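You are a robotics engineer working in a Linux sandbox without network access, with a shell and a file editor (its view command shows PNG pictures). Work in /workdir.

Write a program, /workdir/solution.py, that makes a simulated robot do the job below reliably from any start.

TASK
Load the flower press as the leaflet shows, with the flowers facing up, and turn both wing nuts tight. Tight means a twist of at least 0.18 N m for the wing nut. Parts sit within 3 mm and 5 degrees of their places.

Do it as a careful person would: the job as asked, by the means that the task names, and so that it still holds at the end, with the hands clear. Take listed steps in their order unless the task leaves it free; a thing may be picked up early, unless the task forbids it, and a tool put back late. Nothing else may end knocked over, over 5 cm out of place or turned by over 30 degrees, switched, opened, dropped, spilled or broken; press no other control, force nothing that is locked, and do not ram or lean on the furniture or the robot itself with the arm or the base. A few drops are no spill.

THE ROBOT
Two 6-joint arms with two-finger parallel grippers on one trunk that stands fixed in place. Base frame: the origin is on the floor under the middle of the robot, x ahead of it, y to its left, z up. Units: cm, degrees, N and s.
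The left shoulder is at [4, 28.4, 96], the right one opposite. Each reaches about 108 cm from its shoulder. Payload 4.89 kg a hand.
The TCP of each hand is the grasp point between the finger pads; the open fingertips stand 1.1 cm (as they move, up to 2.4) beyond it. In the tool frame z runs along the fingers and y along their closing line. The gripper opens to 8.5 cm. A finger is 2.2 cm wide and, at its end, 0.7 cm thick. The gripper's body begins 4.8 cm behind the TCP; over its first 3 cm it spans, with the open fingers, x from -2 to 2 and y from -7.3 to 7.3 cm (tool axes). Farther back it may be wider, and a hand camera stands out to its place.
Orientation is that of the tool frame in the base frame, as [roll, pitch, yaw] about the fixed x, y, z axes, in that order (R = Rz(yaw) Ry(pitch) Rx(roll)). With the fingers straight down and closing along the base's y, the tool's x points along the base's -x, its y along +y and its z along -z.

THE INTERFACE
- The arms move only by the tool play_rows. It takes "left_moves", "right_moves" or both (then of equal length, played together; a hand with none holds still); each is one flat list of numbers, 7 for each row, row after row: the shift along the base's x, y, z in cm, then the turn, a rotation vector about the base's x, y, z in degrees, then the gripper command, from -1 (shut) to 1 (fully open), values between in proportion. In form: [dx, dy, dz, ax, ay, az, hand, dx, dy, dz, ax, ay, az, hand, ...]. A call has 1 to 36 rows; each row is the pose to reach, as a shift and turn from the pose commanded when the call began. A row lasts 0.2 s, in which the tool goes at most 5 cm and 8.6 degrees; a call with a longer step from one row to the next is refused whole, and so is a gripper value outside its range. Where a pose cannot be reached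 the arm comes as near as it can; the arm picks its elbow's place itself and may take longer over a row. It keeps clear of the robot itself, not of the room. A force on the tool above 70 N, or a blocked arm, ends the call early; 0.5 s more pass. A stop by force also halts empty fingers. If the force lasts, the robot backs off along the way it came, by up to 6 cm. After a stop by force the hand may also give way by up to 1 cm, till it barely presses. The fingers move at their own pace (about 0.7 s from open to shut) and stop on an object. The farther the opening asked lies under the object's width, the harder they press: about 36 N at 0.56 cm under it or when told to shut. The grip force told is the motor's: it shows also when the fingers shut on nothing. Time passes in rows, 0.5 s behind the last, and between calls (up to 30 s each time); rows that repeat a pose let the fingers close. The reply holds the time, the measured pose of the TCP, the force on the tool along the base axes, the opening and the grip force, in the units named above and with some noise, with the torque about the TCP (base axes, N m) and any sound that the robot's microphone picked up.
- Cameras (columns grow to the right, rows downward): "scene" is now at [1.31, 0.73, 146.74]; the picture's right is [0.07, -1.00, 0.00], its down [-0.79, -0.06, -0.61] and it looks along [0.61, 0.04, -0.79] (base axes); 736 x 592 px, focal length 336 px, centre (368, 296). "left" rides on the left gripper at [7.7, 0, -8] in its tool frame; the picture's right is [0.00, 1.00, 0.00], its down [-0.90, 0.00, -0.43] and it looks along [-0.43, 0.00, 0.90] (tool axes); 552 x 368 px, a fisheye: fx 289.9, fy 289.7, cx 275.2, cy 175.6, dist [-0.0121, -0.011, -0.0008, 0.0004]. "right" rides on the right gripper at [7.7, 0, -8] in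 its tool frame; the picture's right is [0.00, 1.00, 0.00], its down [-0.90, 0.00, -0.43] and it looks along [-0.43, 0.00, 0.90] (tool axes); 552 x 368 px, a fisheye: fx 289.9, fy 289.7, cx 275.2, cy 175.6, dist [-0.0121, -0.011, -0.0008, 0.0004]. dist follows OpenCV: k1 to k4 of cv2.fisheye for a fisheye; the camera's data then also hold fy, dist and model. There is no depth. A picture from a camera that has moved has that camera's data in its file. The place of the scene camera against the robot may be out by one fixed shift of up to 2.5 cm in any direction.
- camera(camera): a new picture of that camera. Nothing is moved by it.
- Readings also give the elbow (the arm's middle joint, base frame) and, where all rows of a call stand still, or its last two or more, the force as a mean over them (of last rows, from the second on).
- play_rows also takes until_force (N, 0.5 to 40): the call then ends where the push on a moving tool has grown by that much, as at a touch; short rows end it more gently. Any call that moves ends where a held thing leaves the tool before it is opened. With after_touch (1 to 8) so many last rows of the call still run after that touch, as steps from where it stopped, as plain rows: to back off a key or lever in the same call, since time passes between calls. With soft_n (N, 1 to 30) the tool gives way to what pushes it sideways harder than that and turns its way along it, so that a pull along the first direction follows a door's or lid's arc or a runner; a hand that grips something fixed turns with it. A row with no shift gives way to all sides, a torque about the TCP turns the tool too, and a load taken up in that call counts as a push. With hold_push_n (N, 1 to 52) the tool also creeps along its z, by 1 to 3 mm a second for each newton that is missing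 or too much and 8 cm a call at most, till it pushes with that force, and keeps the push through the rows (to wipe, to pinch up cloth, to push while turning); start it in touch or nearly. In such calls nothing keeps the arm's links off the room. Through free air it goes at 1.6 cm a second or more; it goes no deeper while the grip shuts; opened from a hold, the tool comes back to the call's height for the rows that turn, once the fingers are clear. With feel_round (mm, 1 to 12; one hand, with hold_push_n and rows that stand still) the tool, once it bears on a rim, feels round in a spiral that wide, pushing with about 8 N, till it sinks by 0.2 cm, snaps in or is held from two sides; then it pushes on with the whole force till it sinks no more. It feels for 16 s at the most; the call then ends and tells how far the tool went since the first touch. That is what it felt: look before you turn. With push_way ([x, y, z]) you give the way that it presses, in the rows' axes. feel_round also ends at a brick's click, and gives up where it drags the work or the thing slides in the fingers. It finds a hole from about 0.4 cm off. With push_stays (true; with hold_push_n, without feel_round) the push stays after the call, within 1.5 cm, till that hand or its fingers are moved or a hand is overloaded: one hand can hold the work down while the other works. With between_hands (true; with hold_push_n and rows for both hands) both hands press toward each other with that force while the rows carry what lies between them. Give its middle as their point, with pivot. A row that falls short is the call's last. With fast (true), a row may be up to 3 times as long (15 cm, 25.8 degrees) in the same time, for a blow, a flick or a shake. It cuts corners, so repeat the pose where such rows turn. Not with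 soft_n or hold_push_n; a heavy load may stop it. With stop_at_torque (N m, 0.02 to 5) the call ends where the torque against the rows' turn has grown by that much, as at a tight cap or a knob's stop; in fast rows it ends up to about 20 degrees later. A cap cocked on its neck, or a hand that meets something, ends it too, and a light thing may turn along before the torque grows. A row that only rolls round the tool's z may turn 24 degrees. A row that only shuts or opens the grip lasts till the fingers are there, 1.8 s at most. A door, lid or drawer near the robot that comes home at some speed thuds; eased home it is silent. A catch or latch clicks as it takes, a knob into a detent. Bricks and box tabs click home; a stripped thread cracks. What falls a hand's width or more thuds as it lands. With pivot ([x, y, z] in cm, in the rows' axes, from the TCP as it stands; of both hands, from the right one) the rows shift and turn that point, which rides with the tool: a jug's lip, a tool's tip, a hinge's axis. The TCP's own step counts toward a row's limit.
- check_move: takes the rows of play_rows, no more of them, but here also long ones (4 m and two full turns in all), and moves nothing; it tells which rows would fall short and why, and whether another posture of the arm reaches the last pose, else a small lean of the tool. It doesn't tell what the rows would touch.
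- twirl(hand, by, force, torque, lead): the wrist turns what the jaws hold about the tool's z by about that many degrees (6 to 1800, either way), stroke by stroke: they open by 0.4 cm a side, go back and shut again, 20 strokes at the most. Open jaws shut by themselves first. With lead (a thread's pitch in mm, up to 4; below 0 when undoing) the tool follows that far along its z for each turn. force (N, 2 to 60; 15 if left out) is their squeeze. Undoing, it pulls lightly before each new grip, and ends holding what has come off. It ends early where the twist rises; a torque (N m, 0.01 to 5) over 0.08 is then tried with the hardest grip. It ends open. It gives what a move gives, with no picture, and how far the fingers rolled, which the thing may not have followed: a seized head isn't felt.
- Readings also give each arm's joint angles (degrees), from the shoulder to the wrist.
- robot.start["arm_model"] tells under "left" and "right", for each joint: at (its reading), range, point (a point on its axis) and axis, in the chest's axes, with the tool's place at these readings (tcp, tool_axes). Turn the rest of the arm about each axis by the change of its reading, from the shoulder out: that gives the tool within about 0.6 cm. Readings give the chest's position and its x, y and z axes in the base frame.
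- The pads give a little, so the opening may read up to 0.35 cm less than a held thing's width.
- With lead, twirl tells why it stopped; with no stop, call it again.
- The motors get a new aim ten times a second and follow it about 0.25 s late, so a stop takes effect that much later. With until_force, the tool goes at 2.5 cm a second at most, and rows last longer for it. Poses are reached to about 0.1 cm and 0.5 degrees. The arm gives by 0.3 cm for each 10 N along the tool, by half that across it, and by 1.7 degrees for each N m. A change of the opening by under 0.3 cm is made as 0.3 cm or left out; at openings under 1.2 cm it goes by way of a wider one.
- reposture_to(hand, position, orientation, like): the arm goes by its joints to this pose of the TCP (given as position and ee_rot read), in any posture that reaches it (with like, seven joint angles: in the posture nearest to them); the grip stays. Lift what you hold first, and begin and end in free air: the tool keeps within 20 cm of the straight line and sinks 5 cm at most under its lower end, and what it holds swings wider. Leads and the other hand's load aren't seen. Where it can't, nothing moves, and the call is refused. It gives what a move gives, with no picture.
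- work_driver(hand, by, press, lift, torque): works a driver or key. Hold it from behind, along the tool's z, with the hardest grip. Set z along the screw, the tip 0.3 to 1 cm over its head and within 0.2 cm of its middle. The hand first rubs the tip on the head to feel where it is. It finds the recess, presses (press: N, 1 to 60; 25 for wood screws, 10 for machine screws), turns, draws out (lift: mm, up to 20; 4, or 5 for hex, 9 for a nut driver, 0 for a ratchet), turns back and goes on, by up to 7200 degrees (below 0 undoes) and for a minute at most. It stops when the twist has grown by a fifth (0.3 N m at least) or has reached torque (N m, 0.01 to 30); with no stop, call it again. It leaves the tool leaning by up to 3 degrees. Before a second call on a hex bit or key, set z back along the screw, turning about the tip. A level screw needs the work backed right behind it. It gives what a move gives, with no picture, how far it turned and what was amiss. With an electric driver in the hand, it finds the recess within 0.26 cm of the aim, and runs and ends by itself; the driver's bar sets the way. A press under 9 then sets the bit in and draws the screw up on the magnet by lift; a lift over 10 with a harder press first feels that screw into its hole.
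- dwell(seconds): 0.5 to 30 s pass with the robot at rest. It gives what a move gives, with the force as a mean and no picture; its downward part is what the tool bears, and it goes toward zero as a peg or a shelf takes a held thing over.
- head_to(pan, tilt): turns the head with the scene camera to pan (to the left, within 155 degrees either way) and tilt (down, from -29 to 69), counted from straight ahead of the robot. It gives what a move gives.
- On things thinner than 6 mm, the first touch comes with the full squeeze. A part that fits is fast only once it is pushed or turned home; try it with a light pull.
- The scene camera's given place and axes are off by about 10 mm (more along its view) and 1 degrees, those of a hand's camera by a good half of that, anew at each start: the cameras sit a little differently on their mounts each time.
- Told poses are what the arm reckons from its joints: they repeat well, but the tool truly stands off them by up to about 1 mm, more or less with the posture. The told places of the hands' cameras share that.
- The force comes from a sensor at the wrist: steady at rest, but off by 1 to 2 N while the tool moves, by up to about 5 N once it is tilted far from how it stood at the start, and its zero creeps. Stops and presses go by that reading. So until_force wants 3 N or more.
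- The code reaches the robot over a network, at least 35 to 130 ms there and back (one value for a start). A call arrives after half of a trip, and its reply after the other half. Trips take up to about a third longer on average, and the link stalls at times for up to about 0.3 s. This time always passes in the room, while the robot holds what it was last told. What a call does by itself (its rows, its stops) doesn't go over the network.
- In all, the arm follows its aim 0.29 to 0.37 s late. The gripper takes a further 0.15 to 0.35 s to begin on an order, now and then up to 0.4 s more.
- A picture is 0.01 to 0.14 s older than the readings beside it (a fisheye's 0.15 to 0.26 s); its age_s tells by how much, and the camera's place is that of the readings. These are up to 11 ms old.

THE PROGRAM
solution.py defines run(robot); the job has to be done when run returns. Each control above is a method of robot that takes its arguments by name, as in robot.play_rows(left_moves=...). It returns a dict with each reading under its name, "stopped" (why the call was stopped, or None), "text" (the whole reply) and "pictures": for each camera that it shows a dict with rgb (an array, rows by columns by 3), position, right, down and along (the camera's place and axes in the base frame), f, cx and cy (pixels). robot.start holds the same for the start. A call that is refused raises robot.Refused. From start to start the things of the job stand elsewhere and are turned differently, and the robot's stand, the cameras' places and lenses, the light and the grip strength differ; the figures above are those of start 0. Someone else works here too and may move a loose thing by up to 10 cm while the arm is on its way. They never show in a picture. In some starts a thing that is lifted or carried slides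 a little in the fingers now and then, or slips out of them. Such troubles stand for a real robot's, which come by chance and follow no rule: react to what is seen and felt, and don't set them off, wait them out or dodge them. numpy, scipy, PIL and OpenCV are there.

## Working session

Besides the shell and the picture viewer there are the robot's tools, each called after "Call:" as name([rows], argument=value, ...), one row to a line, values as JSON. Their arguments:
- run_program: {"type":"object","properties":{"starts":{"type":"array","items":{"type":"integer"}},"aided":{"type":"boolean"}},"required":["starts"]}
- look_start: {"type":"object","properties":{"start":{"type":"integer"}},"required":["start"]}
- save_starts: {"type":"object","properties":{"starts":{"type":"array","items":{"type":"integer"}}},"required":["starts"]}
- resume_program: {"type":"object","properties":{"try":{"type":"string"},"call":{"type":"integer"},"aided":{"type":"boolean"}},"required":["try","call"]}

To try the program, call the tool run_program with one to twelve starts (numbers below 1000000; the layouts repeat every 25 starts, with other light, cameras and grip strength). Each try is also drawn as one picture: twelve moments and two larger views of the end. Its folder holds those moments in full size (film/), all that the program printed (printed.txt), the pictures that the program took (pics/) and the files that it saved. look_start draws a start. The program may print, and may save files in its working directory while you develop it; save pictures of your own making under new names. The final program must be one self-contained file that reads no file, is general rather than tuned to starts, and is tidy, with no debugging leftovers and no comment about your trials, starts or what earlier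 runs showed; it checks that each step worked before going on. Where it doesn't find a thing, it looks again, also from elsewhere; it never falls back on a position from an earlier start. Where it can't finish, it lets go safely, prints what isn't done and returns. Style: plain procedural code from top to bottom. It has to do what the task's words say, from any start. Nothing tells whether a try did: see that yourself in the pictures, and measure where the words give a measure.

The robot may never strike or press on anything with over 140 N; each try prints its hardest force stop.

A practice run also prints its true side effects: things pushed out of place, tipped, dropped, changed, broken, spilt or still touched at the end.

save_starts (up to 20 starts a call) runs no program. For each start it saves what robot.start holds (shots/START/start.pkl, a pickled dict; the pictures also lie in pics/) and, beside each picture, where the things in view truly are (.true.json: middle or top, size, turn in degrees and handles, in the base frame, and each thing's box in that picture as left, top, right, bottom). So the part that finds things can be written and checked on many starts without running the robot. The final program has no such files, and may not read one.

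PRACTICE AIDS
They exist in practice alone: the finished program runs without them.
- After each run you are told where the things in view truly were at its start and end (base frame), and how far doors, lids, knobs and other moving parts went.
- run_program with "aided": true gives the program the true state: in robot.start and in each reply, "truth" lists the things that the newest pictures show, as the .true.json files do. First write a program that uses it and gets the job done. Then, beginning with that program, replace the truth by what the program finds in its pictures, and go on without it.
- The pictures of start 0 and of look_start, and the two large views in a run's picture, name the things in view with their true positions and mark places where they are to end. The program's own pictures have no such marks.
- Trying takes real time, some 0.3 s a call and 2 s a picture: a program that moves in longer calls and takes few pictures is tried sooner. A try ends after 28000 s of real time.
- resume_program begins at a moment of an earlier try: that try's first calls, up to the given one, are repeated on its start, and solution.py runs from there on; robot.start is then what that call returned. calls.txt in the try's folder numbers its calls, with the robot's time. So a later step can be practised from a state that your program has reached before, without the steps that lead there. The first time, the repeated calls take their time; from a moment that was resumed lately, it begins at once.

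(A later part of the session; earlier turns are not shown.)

View /workdir/m.png

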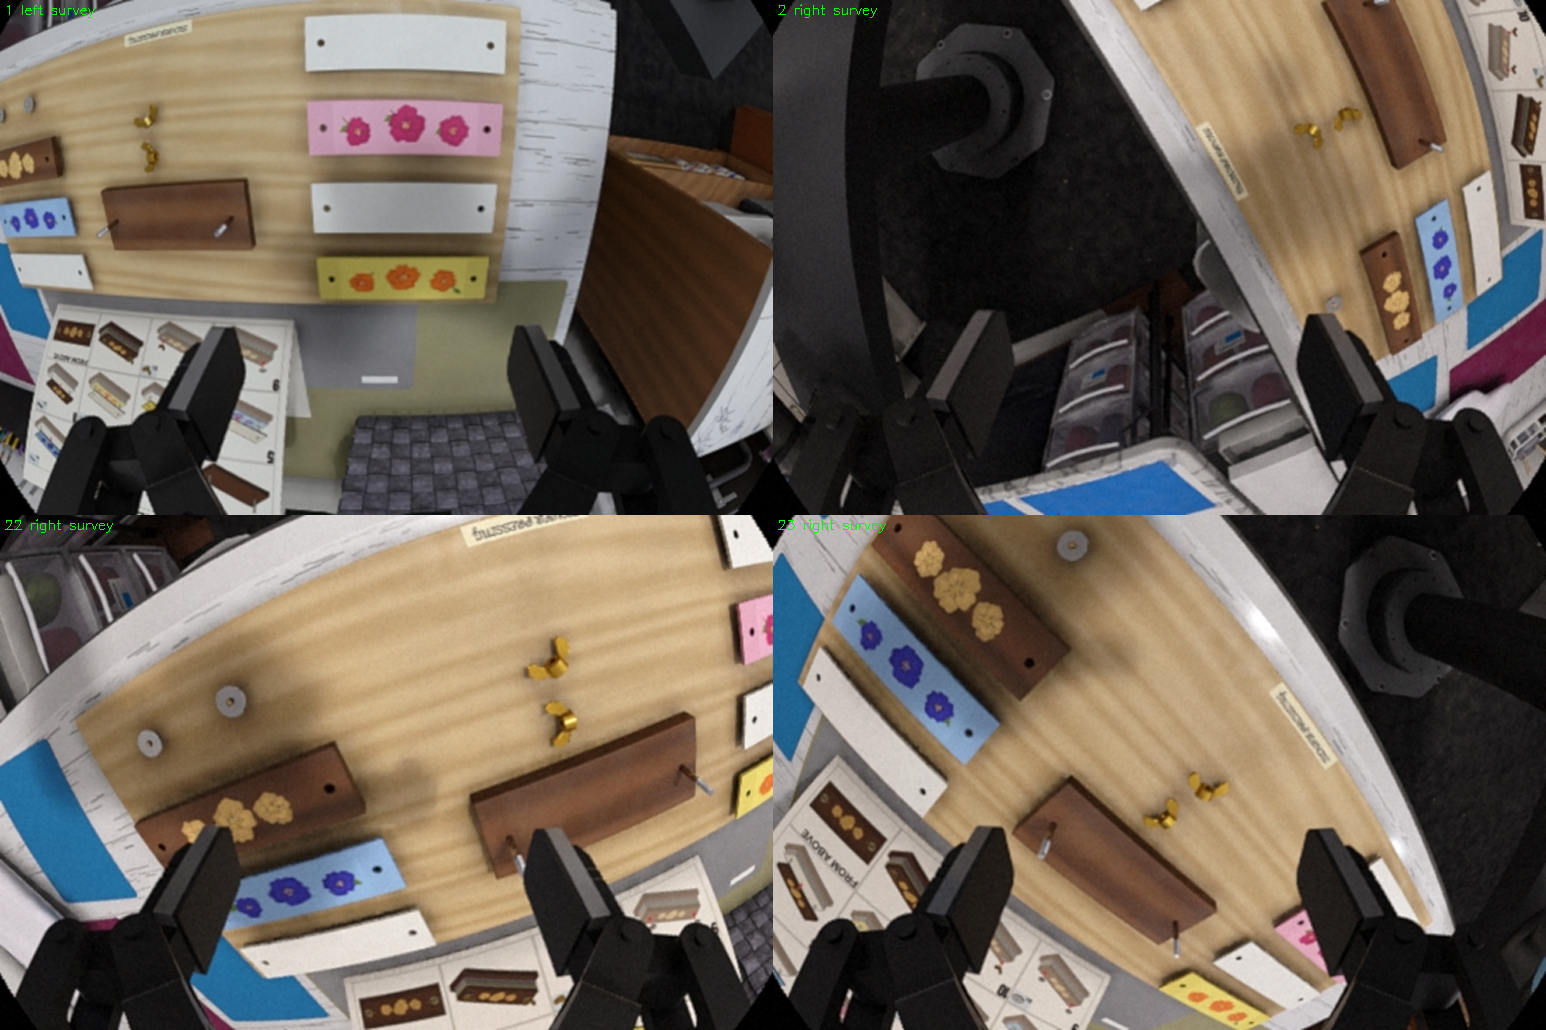

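View /workdir/runs/044_start311/pics/000_right.png

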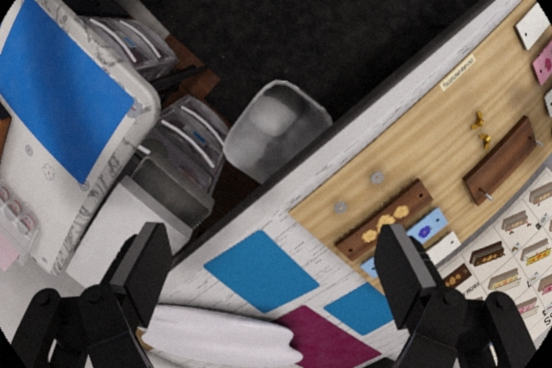

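```bash
cd /workdir && cat src/i_nuts.py
```

```text
# ---------------------------------------------------------------- the wing nuts

WING_SPREAD, HUB_SPREAD, CLEAR_OF_WINGS = 2.0, 3.0, 4.8


def sight_nut(hand, nut):
    """Measures how a nut stands or lies from three sides; False if it is not near its place."""
    near = carried(nut.pose, Z * 0.8)
    views = look_round(hand, near, yaw_ahead(hand, near), (-110, 110, 0))
    centre = pinpoint(views, nut_spots, near)
    if centre is None:
        return give_up_on(nut)
    pose, share = nut_pose(views, centre)
    if share < 0.6:
        if share > 0.25 and doubts(nut):
            # Brass is there, but not as one free nut: it touches the other one or lies partly hidden.
            nut.pose = pose
            shove(nut)
        return give_up_on(nut)
    nut.pose = pose
    if abs(underside(nut) - W.top) < 0.3:
        nut.pose = shift(Z * (W.top - underside(nut))) @ pose
    survey_obstacles()
    return True


def nut_in_hand(view, guess):
    """The held nut's pose and how well it matches; it can only have slid along the pads."""
    windows = nut_windows([view], carried(guess, Z * 0.8))
    slides = [shift(view.tool[:3, 0] * slide) @ guess for slide in np.arange(-0.8, 0.81, 0.04)]
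    return max(((pose, nut_overlap(windows, pose)) for pose in slides), key=lambda found: found[1])


def wing_frame(wing):
    """A frame in the middle of a wing, with x toward its tip and z into its face; the nut's y is up."""
    along, across = np.array([0.447 * wing, 0, 0.894]), np.array([0.894 * wing, 0, -0.447])
    frame = shift(1.7 * along + 0.615 * across)
    frame[:3, :3] = np.array([along, np.cross(-Y, along), -Y]).T
    return frame


def over_floor(grasp, floor):
    """The grasp drawn back along the fingers as far as keeps their tips off the floor, and how far that is."""
    lowest = min(carried(grasp, fingers(width))[:, 2].min() for width in (WING_WIDTH, WING_SPREAD))
    back = max(0.0, (floor + 0.06 - lowest) / -grasp[2, 2])
    return grasp @ shift(-Z * back), back


def wing_grasps(nut):
    """Grasps of a lying nut by a wing's edges, slanted so that it can be stood up: cost, hand and grasp."""
    plans = [(np.inf, None, None)]
    for slant, wing in product((20, 25, 15), SIDES):
        corner = nut.pose @ wing_frame(wing) @ shift((-0.6, 0, 0.25))
        grasp, back = over_floor(corner @ twist(-Y * slant) @ shift((1.1, 0, -tip(WING_WIDTH))), underside(nut))
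        cost = abs(slant - 20) / 5 + 3 * back
        plans += [(cost + grip_cost(hand, nut, grasp, WING_SPREAD), hand, grasp) for hand in HANDS if back < 0.5]
    return plans


def hub_grasp(nut, yaw, tilt=0.0):
    """The tool's pose for a grip from above on two flats of a standing nut's hub."""
    return nut.pose @ shift(Z * (0.28 + abs(sind(tilt)))) @ down(yaw, tilt) @ shift(-Z * tip(HUB_FLATS))


def hub_grasps(nut):
    """Grasps of a standing nut's hub beside the wings: cost, hand and the heading against the wings."""
    return [(grip_cost(hand, nut, hub_grasp(nut, yaw), HUB_SPREAD) + wrist_cost(hand, hub_grasp(nut, yaw)), hand, yaw)
            for hand, yaw in product(HANDS, (-22.5, 22.5, 157.5, 202.5))]


def plan_standing(nut):
    """The best way to take a lying nut and set it on its hub: cost, hand, grasp and goal."""
    best = np.inf, None, None, None
    places = free_places("nut", [twist(Z * yaw) @ twist(X * 22) for yaw in range(0, 360, 30)], but=nut)
    for cost, hand, grasp in sorted(wing_grasps(nut), key=lambda plan: plan[0]):
        cost += hand != W.worker
        if cost < best[0] - 0.5:
            there, goal = best_place(hand, nut, inv(grasp) @ nut.pose, places, WING_SPREAD)
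            best = cheapest([best, (cost + there, hand, grasp, goal)])
    return best


def plan_shifting(nut):
    """The best way to take a nut from above, to bring it to a freer place: cost, hand, grasp, opening, width."""
    plans = []
    for hand, wing, yaw, tilt in product(HANDS, SIDES, (0, 180), (0, -12, 12)):
        if tilt_of(nut.pose) < 15:
            grasp, spread, width = hub_grasp(nut, yaw + 22.5 * wing, tilt), HUB_SPREAD, HUB_FLATS
        else:
            middle = nut.pose @ wing_frame(wing)
            grasp = level(place(middle), yaw_of(middle)) @ shift((0.6, 0, -0.45)) @ down(yaw, tilt) @ shift(-Z * tip(WING_WIDTH))
            grasp, spread, width = over_floor(grasp, underside(nut))[0], WING_SPREAD, WING_WIDTH
            grasp = grasp if middle[2, 3] > carried(grasp, Z * tip(WING_WIDTH))[2] else None
        if grasp is not None:
            cost = abs(tilt) / 6 + (hand != W.worker) + max(0, 1 + underside(nut) - carried(nut.pose, (1.3 * wing, 0, 1.2))[2])
            plans.append((cost + grip_cost(hand, nut, grasp, spread, 4), hand, grasp, spread, width))
    return cheapest(plans + [(np.inf,) + (None,) * 4])


def plan_turning(hand, side):
    """The easiest half turn, and a little more, for a hand over a bolt: cost and the heading at its end."""
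    poses = [shift(bolt(side, BOLT_TOP + 2.6)) @ down(yaw) for yaw in range(0, 360, 10)]
    costs = np.array([strain_at(hand, pose) + wrist_cost(hand, pose) for pose in poses] * 2)
    wrists = [np.nan if posture(hand, pose) is None else posture(hand, pose)[0][5] for pose in poses] * 2
    return cheapest((costs[low:low + 21].max() if np.abs(np.diff(wrists[low:low + 21])).max() < 90 else np.inf, 10 * low)
                    for low in range(36))


def plan_threading(nut, side):
    """The best way to bring a standing nut to a bolt: cost, hand and the grasp's heading against the wings."""
    there = {hand: plan_turning(hand, side)[0] + (hand != W.worker) for hand in HANDS}
    return cheapest((cost + there[hand], hand, yaw) for cost, hand, yaw in hub_grasps(nut))


def turn_about(hand, axis, angle, lead=0.0, **options):
    """Turns the hand about a vertical axis, sinking by the lead for each clockwise turn."""
    steps = np.linspace(0, angle, int(abs(angle) / (24 if "fast" in options else 8)) + 2)[1:]
    return play(hand, [shift(Z * lead * step / 360) @ about(axis, step) @ W.aim[hand] for step in steps], **options)


def upward_force(hand):
    play(hand, [W.aim[hand]], rest=2)
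    return W.reply[hand + "_force"][2]


def ease_off(hand):
    """Lets the arm stand where it is without pushing or pulling."""
    move(hand, shift(Z * (measured(hand)[2, 3] - W.aim[hand][2, 3])) @ W.aim[hand])


def thread_nut(hand, side, yaw):
    """Sets the held nut on a bolt and turns it till a light pull shows that the thread has caught."""
    low = plan_turning(hand, side)[1]
    for aside in tries_round(0.2):
        line_up(hand, level(aside + (side * BOLT_X, 0, BOLT_TOP + 0.5), low + 185 - yaw - yaw_of(W.base)))
        free = upward_force(hand)
        if lift(hand, -1.1, step=0.1, until_force=4):
            axis = place(measured(hand) @ W.held.grip)
            turn_about(hand, axis, -185, hold_push_n=5)
            ease_off(hand)
            lift(hand, 0.35, step=0.1)
            if upward_force(hand) < free - 1.8:
                lift(hand, -0.35, step=0.1)
                wings = yaw_of(measured(hand) @ W.held.grip) - yaw_of(W.base)
                W.nuts[side] = SimpleNamespace(hand=hand, wings=wings, turned=185.0)
                W.base = shift((axis - bolt(side, 0)) * (0.5, 0.5, 0)) @ W.base
                W.held, W.spread = None, CLEAR_OF_WINGS
                let_go(hand, Z * 2)
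                survey_obstacles()
                return
        lift(hand, 2.5, step=1.0)
    raise Trouble("the nut's thread does not catch")


def start_nut(side):
    """One go at getting a nut onto a bolt's thread; False if it only got nearer."""
    nut = find_small("nut")
    hand = nut.hand or nearer_hand(place(nut.pose))
    if not sight_nut(hand, nut):
        return False
    standing = tilt_of(nut.pose) < 15
    plan = plan_threading(nut, side) if standing else plan_standing(nut)
    if plan[0] > 9:
        plan = cheapest([plan, plan_shifting(nut)])
    if plan[0] > 12 or 15 < tilt_of(nut.pose) < 45 or misses_at(nut) % 4 == 3:
        return shove(nut)
    nut.hand = plan[1]
    if nut.hand != hand:
        return False
    if len(plan) == 5:
        take(hand, nut, *plan[2:])
        set_down(hand)
    elif not standing:
        grasp, goal = plan[2:]
        take(hand, nut, grasp, WING_SPREAD, WING_WIDTH, approach=-grasp[:3, 2])
        set_down(hand, goal, retreat=Z * 0.7 - 2.5 * (goal @ inv(nut.grip))[:3, 2])
        nut.pose = shift(place(goal) * (1, 1, 0) + Z * W.top)
    else:
        take(hand, nut, hub_grasp(nut, plan[2]), HUB_SPREAD, HUB_FLATS)
        thread_nut(hand, side, plan[2])
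        return True
    return False


def nut_height(side):
    """How high a fitted nut stands over the board, by the turns it has had."""
    return max(BOLT_TOP - 0.1 - PITCH * W.nuts[side].turned / 360, stack_height() + WASHER[2])


def fitted_nut_in(view, side):
    """The pose of the nut on a bolt, and how well a picture matches it."""
    seat = bolt(side, nut_height(side))
    windows = nut_windows([view], seat + Z * 0.8)
    guess = max((level(seat, yaw) for yaw in range(0, 180, 10)), key=lambda pose: nut_overlap(windows, pose))
    return refine_nut(windows, guess, (0.15, 0.15, 0, 0, 0, 8))


def sight_wings(side):
    """Measures the press and the heading of a fitted nut's wings; False if no nut is on that bolt."""
    nut = W.nuts[side]
    pose, share = fitted_nut_in(sight_base(nut.hand), side)
    if share < 0.6:
        pose, share = fitted_nut_in(look_at(nut.hand, bolt(side, BOLT_TOP), 15, None, FULL_OPEN, ahead=24), side)
    if share > 0.6:
        nut.wings = yaw_of(pose) - yaw_of(W.base)
    return share > 0.15


def pinch_wings(side, low):
    """Grips a fitted nut by the faces of its wings, as far back as the turning range allows; gives the room to turn."""
    nut = W.nuts[side]
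    room = 15 + (yaw_of(W.base) + nut.wings - low - 15) % 180
    pose = shift(bolt(side, nut_height(side) + HUB_HEIGHT + 0.2 + tip(WING_THICK))) @ down(low + room)
    if norm(place(pose) - place(W.aim[nut.hand])) > 3:
        travel(nut.hand, shift(Z * 3) @ pose, CLEAR_OF_WINGS)
        settle(nut.hand, shift(Z * 2) @ pose)
    else:
        turn_about(nut.hand, place(W.aim[nut.hand]), (low + room - swing_and_yaw(W.aim[nut.hand])[1] + 60) % 360 - 60, fast=True)
    if move(nut.hand, pose, step=0.4, until_force=6):
        raise Trouble("the fingers met something at the nut")
    free = W.reply[nut.hand + "_ft_torque"][2]
    set_opening(nut.hand, 0.0)
    if not holding(nut.hand, WING_THICK + 0.2, 0.35):
        raise Trouble("the fingers did not get hold of the wings")
    return room, free


def turn_nut(side, angle, **options):
    """Turns a pinched nut clockwise and keeps count; True if its twist ended that early."""
    nut = W.nuts[side]
    before = swing_and_yaw(measured(nut.hand))[1]
    try:
        return turn_about(nut.hand, place(W.aim[nut.hand]), -angle, PITCH, **options)
    finally:
        turned = (before - swing_and_yaw(measured(nut.hand))[1] + 60) % 360 - 60
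        nut.wings, nut.turned = nut.wings - turned, nut.turned + turned


def run_down(side):
    """Turns a nut down its thread, half a turn at a time, till it bears on its washer."""
    hand = W.nuts[side].hand
    low = plan_turning(hand, side)[1]
    for _ in range(14):
        room, _ = pinch_wings(side, low)
        stopped = turn_nut(side, room, stop_at_torque=0.1)
        set_opening(hand, CLEAR_OF_WINGS)
        if stopped:
            lift(hand, 4)
            return True
    raise Trouble("the nut does not come down on its washer")


def fit_nut(side):
    """One go at getting a nut onto a bolt and down its thread; False if it only got nearer."""
    if side not in W.nuts and not start_nut(side):
        return False
    if sight_wings(side):
        return run_down(side)
    del W.nuts[side]
    raise Trouble("the nut is not on its bolt")


def tighten(side):
    """Turns a nut in small steps, pressing the press down so that it can't turn along; True once the twist is reached."""
    hand, twists = W.nuts[side].hand, [0.0]
    sight_wings(side)
    room, free = pinch_wings(side, plan_turning(hand, side)[1])
    play(hand, [W.aim[hand]], rest=6, hold_push_n=20)
    while room > 0 and max(twists) < TIGHT and opening(hand) < 0.85:
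        step = 8 if 0 < twists[-1] < 0.12 else 5
        turn_nut(side, step, rest=4, hold_push_n=20)
        twists.append(W.reply[hand + "_ft_torque"][2] - free)
        room -= step
    ease_off(hand)
    set_opening(hand, CLEAR_OF_WINGS)
    lift(hand, 4)
    return max(twists) > TIGHT * (0.75 if room > 0 else 1)
```

```bash
cd /workdir && for s in 308 302 306; do echo "== $s"; awk '/run_down 1 -> True/{p=1} p{print}' runs/044_start$s/log.txt | cut -c1-150; done; cat runs/044_start308/printed.txt | tail -5; ls runs/044_start308 | grep -v "^p[0-9]"
```

```text
== 308
[519 p79] run_down 1 -> True at 1253.8
[521 p80] sight_wings True 109 bolt [77.75, -1.65] no truth
[526 p80] pinch_wings room 189 free 0.02
[528 p80] turn_nut 1 False turned 1955 T0.22 w0.32 [77.77, -1.6, 84.06]
[529 p80] turn_nut 1 False turned 1961 T0.23 w0.32 [77.79, -1.59, 84.05]
[530 p80] turn_nut 1 False turned 1965 T0.28 w0.32 [77.8, -1.59, 84.05]
[531 p80] turn_nut 1 False turned 1970 T0.31 w0.32 [77.81, -1.59, 84.05]
[532 p80] turn_nut 1 False turned 1975 T0.36 w0.36 [77.8, -1.59, 84.04]
[533 p80] turn_nut 1 False turned 1980 T0.41 w0.36 [77.8, -1.59, 84.04]
[536 p80] tighten 1 -> True at 1290.2
[538 p81] sight_wings True 136 bolt [66.63, 9.84] no truth
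[543 p81] pinch_wings room 26 free 0.01
[545 p81] turn_nut -1 False turned 1940 T0.1 w0.32 [66.66, 9.94, 84.1]
[546 p81] turn_nut -1 False turned 1947 T0.11 w0.32 [66.69, 9.93, 84.09]
[547 p81] turn_nut -1 False turned 1955 T0.19 w0.32 [66.7, 9.93, 84.08]
[548 p81] turn_nut -1 False turned 1960 T0.21 w0.32 [66.71, 9.93, 84.08]
[549 p81] turn_nut -1 False turned 1965 T0.23 w0.32 [66.72, 9.95, 84.07]
[552 p81] tighten -1 -> False at 1321.6
[554 p82] sight_wings True 106 bolt [67.06, 10.33] no truth
[561 p82] pinch_wings room 176 free 0.02
[563 p82] turn_nut -1 False turned 1970 T0.17 w0.32 [67.05, 10.39, 84.04]
[564 p82] turn_nut -1 False turned 1975 T0.17 w0.36 [67.04, 10.41, 84.03]
[565 p82] turn_nut -1 False turned 1980 T0.26 w0.36 [67.08, 10.44, 84.03]
[566 p82] turn_nut -1 False turned 1985 T0.34 w0.36 [67.13, 10.49, 84.02]
[567 p82] turn_nut -1 False turned 1990 T0.3 w0.4 [67.09, 10.51, 83.98]
[568 p82] turn_nut -1 False turned 1994 T0.29 w0.48 [67.08, 10.56, 83.97]
[569 p82] turn_nut -1 False turned 2000 T0.28 w0.52 [67.08, 10.59, 83.98]
[570 p82] turn_nut -1 False turned 2005 T0.29 w0.6 [67.04, 10.59, 83.98]
[571 p82] turn_nut -1 False turned 2010 T0.24 w0.64 [66.98, 10.6, 83.98]
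[572 p82] turn_nut -1 False turned 2015 T0.28 w0.6 [66.95, 10.51, 83.92]
[573 p82] turn_nut -1 False turned 2020 T0.33 w0.64 [66.98, 10.56, 83.9]
[574 p82] turn_nut -1 False turned 2025 T0.38 w0.64 [67.05, 10.61, 83.89]
[577 p82] tighten -1 -> True at 1370.8
[583 p85] sight_wings True 75 bolt [79.65, -3.25] no truth
[587 p85] pinch_wings room 155 free 0.03
[589 p85] turn_nut 1 False turned 1985 T0.41 w0.36 [79.67, -3.24, 84.1]
[592 p85] tighten 1 -> True at 1400.2
[593 p85] real time 3915 cpu 109
== 302
[498 p80] run_down 1 -> True at 1197.5
[500 p81] sight_wings True 86 bolt [87.07, 3.46] no truth
[504 p81] pinch_wings room 26 free -0.01
[506 p81] turn_nut 1 False turned 1944 T0.07 w0.32 [87.03, 3.45, 84.15]
[507 p81] turn_nut 1 False turned 1952 T0.12 w0.32 [87.05, 3.44, 84.15]
[508 p81] turn_nut 1 False turned 1957 T0.14 w0.32 [87.05, 3.44, 84.15]
[509 p81] turn_nut 1 False turned 1961 T0.19 w0.32 [87.06, 3.43, 84.15]
[510 p81] turn_nut 1 False turned 1966 T0.23 w0.32 [87.07, 3.42, 84.14]
[513 p81] tighten 1 -> False at 1224.9
[515 p82] sight_wings True 61 bolt [87.24, 3.43] no truth
[520 p82] pinch_wings room 181 free -0.02
[522 p82] turn_nut 1 False turned 1971 T0.23 w0.32 [87.2, 3.42, 84.12]
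[523 p82] turn_nut 1 False turned 1975 T0.28 w0.36 [87.23, 3.41, 84.12]
[524 p82] turn_nut 1 False turned 1981 T0.33 w0.36 [87.29, 3.37, 84.14]
[527 p82] tighten 1 -> True at 1253.5
[530 p83] sight_wings True 125 bolt [72.53, -2.72] no truth
[534 p83] pinch_wings room 25 free 0.02
[536 p83] turn_nut -1 False turned 1943 T0.12 w0.32 [72.55, -2.72, 84.12]
[537 p83] turn_nut -1 False turned 1951 T0.16 w0.32 [72.56, -2.71, 84.12]
[538 p83] turn_nut -1 False turned 1956 T0.2 w0.32 [72.57, -2.7, 84.11]
[539 p83] turn_nut -1 False turned 1961 T0.22 w0.32 [72.56, -2.69, 84.11]
[540 p83] turn_nut -1 False turned 1966 T0.26 w0.32 [72.57, -2.68, 84.11]
[543 p83] tighten -1 -> False at 1289.9
[545 p84] sight_wings True 97 bolt [72.61, -2.62] no truth
[550 p84] pinch_wings room 177 free 0.01
[552 p84] turn_nut -1 False turned 1970 T0.31 w0.36 [72.58, -2.58, 84.14]
[553 p84] turn_nut -1 False turned 1975 T0.37 w0.36 [72.6, -2.57, 84.14]
[556 p84] tighten -1 -> True at 1316.0
[559 p85] sight_wings True 47 bolt [87.53, 3.33] no truth
[565 p85] pinch_wings room 47 free -0.01
[567 p85] turn_nut 1 False turned 1985 T0.33 w0.36 [87.56, 3.33, 84.05]
[568 p85] turn_nut 1 False turned 1990 T0.35 w0.36 [87.58, 3.31, 84.04]
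[571 p85] tighten 1 -> True at 1350.3
[572 p85] real time 3902 cpu 93
== 306
[541 p84] run_down 1 -> True at 1303.9
[543 p85] sight_wings True 75 bolt [83.61, 9.3] no truth
[548 p85] pinch_wings room 185 free 0.01
[550 p85] turn_nut 1 False turned 1961 T0.22 w0.32 [83.69, 9.3, 84.12]
[551 p85] turn_nut 1 False turned 1966 T0.24 w0.36 [83.69, 9.29, 84.12]
[552 p85] turn_nut 1 False turned 1971 T0.29 w0.36 [83.68, 9.28, 84.11]
[553 p85] turn_nut 1 False turned 1976 T0.32 w0.36 [83.7, 9.27, 84.11]
[554 p85] turn_nut 1 False turned 1981 T0.37 w0.36 [83.7, 9.26, 84.11]
[557 p85] tighten 1 -> True at 1335.2
[560 p86] sight_wings True 134 bolt [70.01, 17.38] no truth
[567 p86] pinch_wings room 24 free 0.0
[569 p86] turn_nut -1 False turned 1944 T0.04 w0.32 [70.04, 17.44, 84.09]
[570 p86] turn_nut -1 False turned 1952 T0.1 w0.32 [70.06, 17.46, 84.08]
[571 p86] turn_nut -1 False turned 1960 T0.15 w0.32 [70.07, 17.46, 84.07]
[572 p86] turn_nut -1 False turned 1965 T0.21 w0.32 [70.07, 17.46, 84.07]
[575 p86] tighten -1 -> False at 1375.3
[577 p87] sight_wings True 108 bolt [70.1, 17.42] no truth
[582 p87] pinch_wings room 178 free 0.0
[584 p87] turn_nut -1 False turned 1969 T0.23 w0.32 [70.1, 17.52, 84.13]
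[585 p87] turn_nut -1 False turned 1974 T0.28 w0.36 [70.12, 17.53, 84.13]
[586 p87] turn_nut -1 False turned 1979 T0.33 w0.36 [70.13, 17.53, 84.12]
[587 p87] turn_nut -1 False turned 1984 T0.4 w0.36 [70.13, 17.54, 84.12]
[590 p87] tighten -1 -> True at 1406.7
[593 p88] sight_wings True 52 bolt [83.83, 9.34] no truth
[598 p88] pinch_wings room 162 free 0.01
[600 p88] turn_nut 1 False turned 1985 T0.36 w0.36 [83.9, 9.31, 84.13]
[603 p88] tighten 1 -> True at 1436.3
[604 p88] real time 4020 cpu 93
calls.txt
film
film.png
log.txt
pics
printed.txt
solution.py
trace.txt
w01_0046_load_layer.pkl
w02_0070_load_layer.pkl
w03_0089_load_layer.pkl
w04_0109_load_layer.pkl
w05_0132_load_layer.pkl
w06_0156_load_layer.pkl
w07_0192_load_layer.pkl
w08_0228_fit_washer.pkl
w09_0253_fit_washer.pkl
w10_0276_fit_nut.pkl
w11_0398_fit_nut.pkl
w12_0519_tighten.pkl
w13_0536_tighten.pkl
w14_0577_tighten.pkl
```

```bash
cd /workdir && cat src/h_washers.py src/d_small.py; sed -n '572,584p' runs/044_start308/trace.txt | cut -c1-230
```

```text
# ---------------------------------------------------------------- the washers

WASHER_SPREAD, WASHER_FLATS = 3.0, 2.05


def small_spots(view, spots_in, centre):
    """Where a picture shows small parts: on top of the press, and on or beside the board around a point."""
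    on_press = spots_in(view, carried(W.base, Z * (stack_height() + 0.4)), 12)
    on_board = spots_in(view, centre * (1, 1, 0) + Z * (W.top + 0.7), 24)
    return ([spot for spot in on_press if all(np.abs(carried(inv(W.base), spot)[:2]) < PLATE[:2] / 2 + 0.3)]
            + [spot for spot in on_board if all(np.abs(carried(inv(W.board), spot)[:2]) < BOARD / 2 + (8, 3.5))])


def note_small(view, centre):
    """Adds the washers and nuts that a picture shows around a point, unless they are known or already fitted."""
    for kind, spots_in, fitted in (("washer", washer_spots, W.washers), ("nut", nut_spots, W.nuts)):
        for spot in small_spots(view, spots_in, centre):
            taken = [bolt(side, BOLT_TOP) for side in fitted] + [place(one.pose) for one in loose(kind)]
            sight = (spot - place(view.pose)) / norm(spot - place(view.pose))
            if all(norm(np.cross(point - spot, sight)) > 2.5 for point in taken):
                W.loose.append(SimpleNamespace(kind=kind, pose=shift(spot - Z * size_of(kind)[2] / 2), lost=False, hand=None))
    survey_obstacles()


def doubts(thing):
    """How often a closer look has found nothing fit to take at a thing's place."""
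    return sum(norm((place(thing.pose) - dud)[:2]) < 2 for dud in W.duds)


def find_small(kind):
    """A loose washer or nut; looks where one was lost, then over the board from more and more sides."""
    lost = [place(thing.pose) for thing in loose(kind) if thing.lost]
    W.loose = [thing for thing in W.loose if not (thing.lost and thing.kind == kind)]
    spots = [(14, -8, 0), (-14, -8, 0), (0, 10, 0), (28, 8, 0), (-28, 8, 0), (28, -12, 0), (-28, -12, 0)]
    for count, target in enumerate(lost + list(carried(W.board, spots))):
        if count >= len(lost) and any(doubts(thing) < 2 for thing in loose(kind)):
            break
        hand = nearer_hand(target)
        with suppress(Trouble):
            note_small(look_at(hand, target, 28, yaws_from(hand) + 45, FULL_OPEN), target)
    if not loose(kind):
        raise Trouble(f"no loose {kind} is in sight")
    return min(loose(kind), key=lambda thing: 100 * doubts(thing) + norm(place(thing.pose) - place(W.aim[W.worker])))


def give_up_on(thing):
    """A thing is not at its place: it has to be searched for."""
    W.duds.append(place(thing.pose))
    thing.lost = True
    return False


def sight_washer(hand, washer, yaw):
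    """Measures a washer from two sides, however it leans; False if it is not near its place."""
    views = look_round(hand, place(washer.pose), yaw, (90, 0))
    centre = pinpoint(views, washer_spots, place(washer.pose))
    guesses = [washer.pose] + ([] if centre is None else [shift(centre)])
    guesses += [shift(place(guesses[-1]) + Z * 0.3) @ twist(28 * way) for way in ring(6)]
    for view in views:
        view.covers = [box(W.base, BASE - 0.2), box(W.base, (*PLATE[:2], stack_height() - 0.4))]
    pose, share = best_fit(views, guesses, washer_outline, (1, 1, 1, 20, 20, 0.01), reaches=(0.4, 0.25, 0.12))
    if share < 0.7:
        return give_up_on(washer)
    washer.pose = pose if tilt_of(pose) > 11 else shift(place(pose))
    survey_obstacles()
    return True


def washer_grip(tilt):
    """The tool's pose in a washer's frame for a grip across it; tilted fingers take it with their lower corner."""
    corner = np.clip(tilt / 20, -1, 1)
    return shift(Z * (0.12 * abs(corner) - 0.42)) @ down(0, tilt) @ shift((-1.1 * corner, 0, -tip(WASHER_FLATS)))


def on_peg(washer):
    return 0.5 < washer.pose[2, 3] - W.top < 1.2 and tilt_of(washer.pose) < 1


def plan_washer(washer, side):
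    """The best way to bring a washer onto a bolt: cost, hand, the grip's heading and tilt, the heading at the bolt.

    Fingers that point back let the camera see the washer from above, and only tilted ones can pinch one that lies flat.
    The rim holds best at every 45 degrees from where it was last held; each miss moves that on by a third.
    """
    def cost_here(yaw):
        grasp = washer.pose @ twist(Z * yaw) @ washer_grip(tilt)
        return grip_cost(hand, washer, grasp, WASHER_SPREAD, 4) + wrist_cost(hand, grasp) + 8 * abs(grasp[2, 1])

    best = np.inf, None, None, None, None
    seat = W.base @ shift((side * BOLT_X, 0, stack_height()))
    first = yaw_of(W.board) + 22.5 if on_peg(washer) else W.let_go_at + 15 * misses_at(washer)
    yaws = first - yaw_of(washer.pose) + np.arange(0, 360, 45)
    tilts = (-35, -45, -26, 0, 26) if on_peg(washer) else (-45, -33, -55, -22, 33, 45)
    for (rank, tilt), hand in product(enumerate(tilts), HANDS):
        cost = rank + 0.3 * (hand != W.worker)
        if cost < best[0]:
            here = cheapest((cost_here(yaw), yaw) for yaw in yaws)
            there = cheapest((strain_at(hand, seat @ twist(Z * yaw) @ washer_grip(tilt)) + abs(cosd(yaw)), yaw)
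                             for yaw in range(0, 360, 30))
            best = cheapest([best, (cost + here[0] + there[0], hand, here[1], tilt, there[1])])
    return best


def thread_washer(hand, side, yaw):
    """Lets the held washer down over a bolt; where it meets the bolt's end, the hand feels round for the hole."""
    def threaded():
        return (measured(hand) @ W.held.grip)[2, 3] < W.top + BOLT_TOP - 0.27

    for aside in tries_round(0.2)[:6]:
        line_up(hand, level(aside + (side * BOLT_X, 0, BOLT_TOP + 0.4), yaw))
        tips = carried(W.aim[hand], fingers(WASHER_FLATS))[:, 2].min()
        if lift(hand, W.top + stack_height() + 0.06 - tips, step=0.06, until_force=4) and not threaded():
            play(hand, [W.aim[hand]], rest=1, hold_push_n=4, feel_round=3, push_way=[0, 0, -1])
        if threaded() or not holding(hand, WASHER_FLATS):
            let_go(hand)
            return
        lift(hand, 2.5, step=1.0)
    raise Trouble("the washer misses the bolt")


def fit_washer(side):
    """One go at putting a washer on a bolt; False if it has to be tried again."""
    washer = find_small("washer")
    cost, hand, yaw, _, _ = plan_washer(washer, side)
    if np.isinf(cost):
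        hand, yaw = nearer_hand(place(washer.pose)), 0
    if not sight_washer(hand, washer, yaw):
        return False
    if norm((place(washer.pose) - bolt(side, 0))[:2]) > 0.45:
        cost, hand, yaw, tilt, yaw_there = plan_washer(washer, side)
        if on_peg(washer):
            W.pegs.append(place(washer.pose) * (1, 1, 0) + Z * W.top)
        if np.isinf(cost) or (not on_peg(washer) and (cost > 8 or misses_at(washer) % 5 == 4)):
            return shove(washer)
        washer.pose = washer.pose @ twist(Z * yaw)
        take(hand, washer, washer.pose @ washer_grip(tilt), WASHER_SPREAD, WASHER_FLATS)
        thread_washer(hand, side, yaw_there)
        washer.pose = shift(bolt(side, stack_height()))
        if not sight_washer(hand, washer, swing_and_yaw(W.aim[hand])[1] - 90):
            return False
    off = place(washer.pose) - bolt(side, stack_height())
    if norm(off[:2]) > 0.45:
        return False
    if abs(off[2]) > 0.3 or tilt_of(washer.pose) > 16:
        press_flat(hand, bolt(side, stack_height() + WASHER[2]))
        washer.pose = shift(bolt(side, stack_height()))
        return False
    W.washers.append(side)
    forget(washer)
    return True


# ---------------------------------------------------------------- washers and nuts in pictures

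def wood_tint(view):
    """The board's green/blue in a picture."""
    spots = np.array(list(product(np.linspace(-0.45, 0.45, 40), np.linspace(-0.45, 0.45, 20), [0]))) * (*BOARD, 0)
    values = sample(view, carried(W.board, spots))[:, 2]
    return np.nanmedian(values) if np.isfinite(values).any() else np.nan


def goldness(view, tint):
    """1 for the nuts' brass, -1 for anything else, 0 where nothing is seen."""
    return np.nan_to_num(np.clip((tint[..., 2] - wood_tint(view) - 0.3) / 0.15, -1, 1))


def nut_spots(view, centre, radius):
    """The middles of clearly brass patches that are about as large as a nut."""
    pitch = 0.15
    image, points = top_view(view, centre, radius, pitch)
    gold = cv2.morphologyEx((goldness(view, image) > 0).astype(np.uint8), cv2.MORPH_CLOSE, np.ones((4, 4)))
    count, labels, stats, _ = cv2.connectedComponentsWithStats(gold)
    patches = [labels == label for label in range(1, count)
               if 1.3 < stats[label, 4] * pitch ** 2 < 11 and stats[label, 2:4].max() * pitch < 7.5]
    return [points[patch].mean(0) for patch in patches if np.nanpercentile(image[patch, 2], 80) > wood_tint(view) + 0.65]


def washer_spots(view, centre, radius):
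    """The middles of grey discs as large as a washer."""
    pitch = 0.15
    image, points = top_view(view, centre, radius, pitch)
    image = cv2.blur(np.nan_to_num(image - (0, 0, wood_tint(view))).astype(np.float32), (2, 2))
    inside, outside = (np.array([np.roll(image, np.rint(way[:2] * reach / pitch).astype(int), (0, 1))
                                 for way in ring(12)]) for reach in (0.8, 1.45))
    steps = (inside - outside) * np.float32((0.4, 1.5, 1.5))
    heading = steps.sum(0)
    heading /= norm(heading, axis=-1, keepdims=True) + 1e-6
    score = np.tanh((steps * heading).sum(-1) / 0.15).mean(0) * (inside[..., 2].mean(0) < -0.12)
    spots = []
    for row, column in np.argwhere((score > 0.85) & (score == cv2.dilate(score, np.ones((15, 15), np.uint8)))):
        pose, share = fit([view], level(points[row, column]), washer_outline, (1, 1, 0.6, 15, 15, 0.01),
                          (0.3, 0.2, 0.12), needed=30)
        spots += [place(pose)] * bool(score[row, column] + share > 1.73)
    return spots


def meeting_point(views, points, near):
    """Where the sight lines from the views to their points meet; near settles what they leave open."""
    matrix, vector = 0.01 * np.eye(3), 0.01 * near
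    for view, point in zip(views, points):
        along = (point - place(view.pose)) / norm(point - place(view.pose))
        across = np.eye(3) - np.outer(along, along)
        matrix, vector = matrix + across, vector + across @ point
    return np.linalg.solve(matrix, vector)


def pinpoint(views, spots_in, near):
    """The place of the small thing that is nearest to a point, if two views or more show it, or None."""
    sightings = [(view, min(spots, key=lambda spot: norm(spot - near)))
                 for view in views for spots in [spots_in(view, near, 6)] if spots]
    return meeting_point(*zip(*sightings), near) if len(sightings) > 1 else None


def nut_windows(views, centre, zoom=3):
    """Enlarged cuts of the views round a point, as goldness."""
    windows = []
    for view in views:
        half = 2.9 * view.focal[0] / norm(centre - place(view.pose))
        corner, steps = project(view, centre) - half, np.arange(0, 2 * half, 1 / zoom)
        gold = goldness(view, pick_pixels(view.tint, corner + np.dstack(np.meshgrid(steps, steps))))
        windows.append((view, corner, zoom, gold.astype(np.float32), np.maximum(gold, 0).sum() + 1))
    return windows


def nut_overlap(windows, pose, pieces=nut_pieces()):
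    """How well a nut at a pose covers the brass in the windows and nothing else; 1 at best."""
    shares = []
    for view, corner, zoom, gold, area in windows:
        mask = np.zeros(gold.shape, np.uint8)
        for piece in pieces:
            pixels = (project(view, carried(pose, piece)) - corner) * zoom * 16
            cv2.fillConvexPoly(mask, cv2.convexHull(pixels.astype(np.int32)), 1, shift=4)
        shares.append(cv2.mean(gold, mask)[0] * cv2.countNonZero(mask) / area)
    return np.mean(shares)


def refine_nut(windows, pose, freedom):
    """The pose near the given one, within about the freedom, that matches the windows best, and how well."""
    def moved(free):
        six = np.zeros(6)
        six[used] = free * freedom[used]
        return shift(six[:3]) @ shift(middle) @ twist(six[3:]) @ shift(-middle) @ pose

    freedom, middle = np.array(freedom, float), carried(pose, Z * HUB_RADIUS)
    used = np.flatnonzero(freedom)
    simplex = 0.6 * np.vstack([np.zeros(len(used)), np.eye(len(used))])
    best = minimize(lambda free: 0.003 * free @ free - nut_overlap(windows, moved(free)), simplex[0], method="Nelder-Mead",
                    options={"initial_simplex": simplex, "xatol": 0.03, "fatol": 0.002, "maxfev": 300})
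    return moved(best.x), nut_overlap(windows, moved(best.x))


def nut_pose(views, centre):
    """The pose of the nut at a point, standing or lying, and how well it matches the views."""
    windows = nut_windows(views, centre)
    attitudes = [twist(Z * yaw) for yaw in range(0, 180, 15)]
    attitudes += [twist(Z * yaw) @ twist(X * pitch) @ twist(Z * roll)
                  for yaw in range(0, 360, 15) for pitch, roll in ((90, -19), (90, 0), (90, 19), (120, 0))]
    guesses = sorted((shift(centre) @ attitude @ shift(-Z * 0.8) for attitude in attitudes),
                     key=lambda pose: -nut_overlap(windows, pose))
    guesses = guesses[:3] + [next(pose for pose in guesses if (tilt_of(pose) < 45) == upright) for upright in (True, False)]
    pose, _ = max((refine_nut(windows, pose, (0.25, 0.25, 0.25, 12, 12, 15)) for pose in guesses), key=lambda found: found[1])
    if pose[2, 2] > cosd(15):
        return refine_nut(windows, level(place(pose), yaw_of(pose)), (0.15, 0.15, 0.15, 0, 0, 8))
    pose = pose @ twist(Z * 180 * (pose[2, 1] < 0))
    return refine_nut(windows, pose, (0.15, 0.15, 0.15, 8, 8, 8))


572 11.4s 1361.9 tighten/turn_nut [('right_moves', 5), ('hold_push_n', 20)] [66.95, 10.51, 83.92] [-179.9, 0.5, -123.7] [-8.4, 0.1, 18.1] [0.11, -0.04, 0.28] 0.6 36.4 
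573 12.2s 1363.7 tighten/turn_nut [('right_moves', 5), ('hold_push_n', 20)] [66.98, 10.56, 83.9] [-179.5, 0.6, -128.5] [-8.7, 0.9, 20.3] [0.06, -0.03, 0.33] 0.64 35.9 
574 11.9s 1365.4 tighten/turn_nut [('right_moves', 5), ('hold_push_n', 20)] [67.05, 10.61, 83.89] [-179.4, 0.6, -133.5] [-6.4, 4.5, 21.0] [0.01, -0.05, 0.38] 0.64 36.3 
575 8.7s 1366.8 tighten [('right_moves', 3)] [67.07, 10.6, 83.9] [-179.5, 0.5, -133.7] [-4.0, 5.7, 9.3] [0.12, -0.09, 0.29] 0.64 36.5 
576 13.8s 1369.3 tighten [('right_moves', 4)] [67.08, 10.61, 83.91] [-179.4, 0.6, -133.6] [-0.8, -0.1, -0.7] [0.08, 0.0, -0.01] 4.8 0.0 
577 3.5s 1370.8 tighten [('right_moves', 4)] [67.08, 10.39, 87.32] [-179.7, 0.2, -134.1] [-0.5, -0.5, -0.8] [0.03, -0.07, 0.01] 4.84 0.2 
578 1.7s 1373.0 sight_wings/sight_base [('right_moves', 7)] [75.18, 6.86, 85.67] [179.9, -0.4, -137.6] [-0.5, 0.3, 0.1] [-0.08, -0.06, 0.02] 4.84 0.1 
579 1.2s None sight_wings/sight_base [('camera', 'right')] None None None None None None 
580 3.1s 1377.2 sight_base/measure_base [('right_moves', 13)] [71.58, 6.41, 92.91] [-179.8, -0.1, -68.1] [-0.4, -0.4, -0.4] [0.03, -0.05, 0.01] 8.52 0.1 
581 1.5s None sight_base/measure_base [('camera', 'right')] None None None None None None 
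582 3.2s 1381.5 sight_wings/sight_base [('right_moves', 13)] [77.41, 4.99, 85.69] [-180.0, -0.4, -138.7] [-0.4, -0.2, -0.2] [-0.02, -0.06, 0.03] 8.52 0.1 
583 1.2s None sight_wings/sight_base [('camera', 'right')] None None None None None None 
584 2.8s 1384.7 tighten/pinch_wings [('right_moves', 9)] [79.61, -3.3, 87.03] [179.9, -0.2, -105.2] [-0.4, -0.3, -0.2] [0.02, -0.03, 0.01] 4.84 0.1 
```

```bash
cd /workdir && echo 304; sed -n '222,232p;243,246p;255,270p' runs/044_start304/trace.txt | cut -c1-250; echo 306;  sed -n '238,247p;256,262p' runs/044_start306/trace.txt | cut -c1-250
```

```text
304
222 3.3s 543.8 fit_washer/take [('right_moves', 9)] [78.57, -18.96, 81.14] [179.8, -35.2, 157.6] [-0.6, 2.2, -1.5] [-0.22, 0.08, 0.14] 3.0 0.1 
223 1.3s 545.1 fit_washer/take [('right_moves', 3)] [78.58, -18.95, 79.64] [179.8, -35.2, 157.6] [-0.5, 2.2, -1.3] [-0.24, 0.08, 0.16] 3.0 0.1 
224 3.1s 548.6 fit_washer/take [('right_moves', 14), ('until_force', 4)] [78.6, -18.94, 77.88] [179.8, -35.2, 157.6] [-0.6, 2.6, -0.4] [-0.3, 0.01, 0.2] 3.0 0.2 
225 1.3s 549.9 fit_washer/take [('right_moves', 3)] [78.57, -18.94, 78.06] [179.8, -35.2, 157.6] [-0.3, 2.0, -0.9] [-0.26, 0.1, 0.15] 3.0 0.1 
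226 1.4s 551.2 fit_washer/take [('right_moves', 3)] [78.59, -18.96, 78.18] [179.8, -35.2, 157.6] [-0.4, 1.9, -1.4] [-0.22, 0.11, 0.13] 3.0 0.1 
227 7.8s 553.3 fit_washer/take [('right_moves', 4)] [78.58, -18.95, 78.18] [-179.7, -34.9, 157.4] [-0.8, 3.1, -1.3] [-0.34, 0.06, 0.22] 2.03 28.0 
228 5.3s 555.2 fit_washer/take [('right_moves', 3)] [78.6, -18.96, 81.18] [180.0, -35.3, 157.5] [-1.0, 2.7, -1.4] [-0.3, 0.03, 0.19] 2.03 36.9 
229 8.1s 559.3 thread_washer/sight_base [('right_moves', 17)] [71.3, 17.38, 85.84] [-179.9, -0.2, -135.1] [-0.2, 0.0, 0.0] [0.01, -0.02, 0.0] 2.03 35.3 
230 1.3s None thread_washer/sight_base [('camera', 'right')] None None None None None None 
231 6.6s 562.9 fit_washer/thread_washer [('right_moves', 24)] [72.56, 13.38, 85.74] [163.5, 1.4, 139.7] [-0.2, 0.9, 1.4] [-0.18, 0.02, -0.02] 1.29 0.2 stopped in row 14 (right hand): the held thing left the tool
232 1.2s 564.1 recover [('right_moves', 3)] [72.55, 13.37, 85.75] [163.6, 1.4, 139.8] [-0.1, 0.7, 1.0] [-0.13, 0.03, 0.0] 1.29 0.0 
243 8.1s 593.8 fit_washer/shove [('left_moves', 13), ('until_force', 4)] [74.56, 17.3, 77.58] [-179.9, 0.0, -135.0] [0.0, 0.6, 0.3] [-0.1, -0.01, 0.01] 0.0 28.5 stopped in row 11 (left hand): the force on the tool changed
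244 13.1s 595.1 fit_washer/shove [('left_moves', 3)] [74.56, 17.3, 77.58] [-179.9, 0.0, -135.0] [-0.1, 0.7, 2.4] [-0.1, 0.0, 0.0] 0.0 28.5 
245 14.8s 596.5 fit_washer/shove [('left_moves', 4)] [74.56, 17.3, 77.58] [-179.9, 0.0, -135.0] [-0.2, 0.8, 2.3] [-0.09, -0.02, -0.01] 0.0 28.9 
246 18.9s 598.6 fit_washer/shove [('left_moves', 15), ('until_force', 5)] [75.9, 18.71, 77.6] [-179.9, 0.0, -135.0] [-1.2, 1.6, 5.7] [-0.08, 0.13, -0.01] 0.0 29.0 stopped in row 7 (left hand): the force on the tool changed 
255 1.3s 613.6 fit_washer/take [('left_moves', 3)] [75.01, 17.82, 78.77] [-179.9, -22.0, -115.0] [0.2, 1.7, -0.1] [-0.24, 0.03, 0.02] 2.96 0.0 
256 7.0s 616.2 fit_washer/take [('left_moves', 14), ('until_force', 4)] [75.05, 17.82, 77.61] [-179.9, -22.0, -115.0] [0.6, 1.7, 0.7] [-0.21, 0.08, -0.01] 2.96 0.0 stopped in row 10 (left hand): the force on the tool changed
257 11.1s 617.5 fit_washer/take [('left_moves', 3)] [75.06, 17.82, 77.6] [-179.9, -22.0, -115.0] [0.1, 1.2, 2.9] [-0.18, 0.1, -0.02] 3.0 0.1 
258 17.5s 619.5 fit_washer/take [('left_moves', 4)] [75.07, 17.94, 77.83] [-179.8, -21.8, -115.1] [0.7, 3.5, 7.9] [-0.1, 0.05, -0.02] 1.56 0.1 
259 9.1s 620.6 recover [('left_moves', 3)] [75.03, 17.84, 77.86] [-179.9, -21.9, -115.1] [0.6, 1.6, -0.3] [-0.23, 0.09, -0.02] 1.87 0.8 stopped in row 3 (left hand): the held thing left the tool; 
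260 6.3s 623.5 fit_washer/sight_washer [('left_moves', 10)] [75.4, 18.48, 80.95] [-179.9, 0.0, -119.8] [0.4, 0.3, 0.0] [-0.06, 0.05, -0.01] 8.5 0.1 
261 1.4s None fit_washer/sight_washer [('camera', 'left')] None None None None None None 
262 2.5s 626.3 fit_washer/sight_washer [('left_moves', 10)] [75.58, 18.21, 80.98] [-179.8, 0.0, -160.0] [0.6, 0.3, -0.1] [-0.05, 0.08, -0.03] 8.5 0.1 
263 1.3s None fit_washer/sight_washer [('camera', 'left')] None None None None None None 
264 3.2s 629.6 fit_washer/take [('left_moves', 9)] [75.1, 17.84, 80.36] [-180.0, -21.9, -145.2] [0.5, 2.0, -0.5] [-0.3, 0.1, 0.05] 3.0 0.1 
265 1.5s 630.9 fit_washer/take [('left_moves', 3)] [75.12, 17.83, 78.91] [-180.0, -21.9, -145.2] [0.4, 1.8, -0.2] [-0.25, 0.04, 0.04] 3.0 0.0 
266 8.6s 633.9 fit_washer/take [('left_moves', 14), ('until_force', 4)] [75.06, 17.83, 77.62] [-180.0, -21.9, -145.2] [0.1, 1.5, 0.2] [-0.26, 0.08, 0.05] 3.0 0.0 stopped in row 12 (left hand): the force on the tool changed
267 12.2s 635.2 fit_washer/take [('left_moves', 3)] [75.06, 17.83, 77.62] [-180.0, -21.9, -145.2] [0.2, 1.7, 1.8] [-0.28, 0.15, 0.03] 3.0 0.2 
268 20.2s 637.6 fit_washer/take [('left_moves', 4)] [75.07, 17.88, 77.66] [-179.8, -21.7, -144.8] [0.7, 1.5, 0.4] [-0.25, 0.05, 0.02] 1.99 4.8 stopped in row 4 (left hand): the held thing left the tool; 
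269 15.5s 639.1 fit_washer/take [('left_moves', 4)] [75.07, 17.86, 77.65] [-179.8, -21.8, -144.8] [0.5, 2.2, -0.5] [-0.33, 0.11, 0.05] 2.03 3.6 
270 18.5s 641.0 fit_washer/take [('left_moves', 4)] [75.07, 17.86, 77.66] [-179.8, -21.8, -144.8] [0.6, 2.1, -0.5] [-0.31, 0.11, 0.04] 2.03 35.8 
306
238 1.7s None fit_washer/sight_washer [('camera', 'right')] None None None None None None 
239 6.1s 598.6 fit_washer/take [('right_moves', 27)] [81.94, -21.93, 81.07] [-180.0, -35.1, -112.5] [0.6, 3.1, 1.7] [-0.26, 0.05, 0.05] 3.04 0.2 
240 1.5s 599.9 fit_washer/take [('right_moves', 3)] [81.91, -21.93, 79.62] [-180.0, -35.1, -112.5] [0.4, 3.2, 1.7] [-0.28, 0.02, 0.09] 3.04 0.1 
241 3.3s 603.4 fit_washer/take [('right_moves', 14), ('until_force', 4)] [81.92, -21.92, 77.84] [-180.0, -35.1, -112.5] [0.5, 3.3, 2.1] [-0.25, 0.03, 0.09] 3.04 0.0 
242 1.3s 604.7 fit_washer/take [('right_moves', 3)] [81.94, -21.9, 78.06] [-180.0, -35.1, -112.5] [0.5, 3.6, 1.6] [-0.34, 0.04, 0.08] 3.04 0.1 
243 1.2s 606.0 fit_washer/take [('right_moves', 3)] [81.85, -21.94, 78.09] [-180.0, -35.1, -112.5] [0.1, 3.2, 1.6] [-0.27, 0.0, 0.11] 3.04 0.0 
244 5.8s 608.1 fit_washer/take [('right_moves', 4)] [81.85, -21.95, 78.09] [-180.0, -35.1, -112.5] [0.3, 3.0, 1.2] [-0.29, 0.03, 0.09] 2.04 29.8 
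245 2.8s 609.4 fit_washer/take [('right_moves', 3)] [81.86, -21.88, 81.16] [-180.0, -35.1, -112.5] [0.0, 3.2, 1.5] [-0.3, -0.03, 0.1] 2.04 29.7 
246 10.1s 614.2 thread_washer/sight_base [('right_moves', 24)] [77.06, 0.23, 85.55] [-171.3, 6.7, 119.4] [-0.3, 1.6, 0.9] [-0.22, -0.05, 0.02] 1.25 0.1 stopped in row 21 (right hand): the held thing left the tool
247 1.8s 615.5 recover [('right_moves', 3)] [77.06, 0.22, 85.56] [-171.4, 6.7, 119.5] [-0.4, 1.6, 1.2] [-0.21, -0.06, 0.02] 1.25 0.1 
256 3.2s 633.1 fit_washer/take [('right_moves', 10)] [78.26, -4.81, 80.26] [179.9, -44.8, 119.3] [-1.2, 0.6, 0.3] [-0.17, -0.22, -0.03] 2.95 0.0 
257 1.3s 634.4 fit_washer/take [('right_moves', 3)] [78.28, -4.79, 78.73] [179.9, -44.8, 119.3] [-1.1, 0.9, 0.0] [-0.19, -0.19, -0.01] 2.95 0.2 
258 9.6s 637.4 fit_washer/take [('right_moves', 14), ('until_force', 4)] [78.26, -4.8, 77.45] [179.9, -44.8, 119.3] [-1.6, 0.7, 1.0] [-0.16, -0.23, -0.06] 2.95 0.1 stopped in row 12 (right hand): the force on the tool change
259 13.1s 638.7 fit_washer/take [('right_moves', 3)] [78.26, -4.8, 77.44] [179.7, -44.8, 119.4] [-1.9, 0.7, 3.1] [-0.14, -0.23, -0.05] 2.95 0.0 
260 15.6s 640.8 fit_washer/take [('right_moves', 4)] [78.29, -4.84, 77.49] [179.8, -44.8, 119.2] [-1.5, 0.6, 0.0] [-0.12, -0.19, -0.07] 1.92 0.1 stopped in row 3 (right hand): the held thing left the tool;
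261 8.5s 642.3 fit_washer/take [('right_moves', 4)] [78.32, -4.85, 77.51] [179.8, -44.8, 119.2] [-1.0, 0.5, -0.2] [-0.13, -0.16, -0.03] 1.92 0.0 
262 1.2s 643.5 recover [('right_moves', 3)] [78.32, -4.85, 77.5] [179.8, -44.8, 119.2] [-1.4, 0.5, -0.3] [-0.12, -0.18, -0.06] 1.92 0.1 
```

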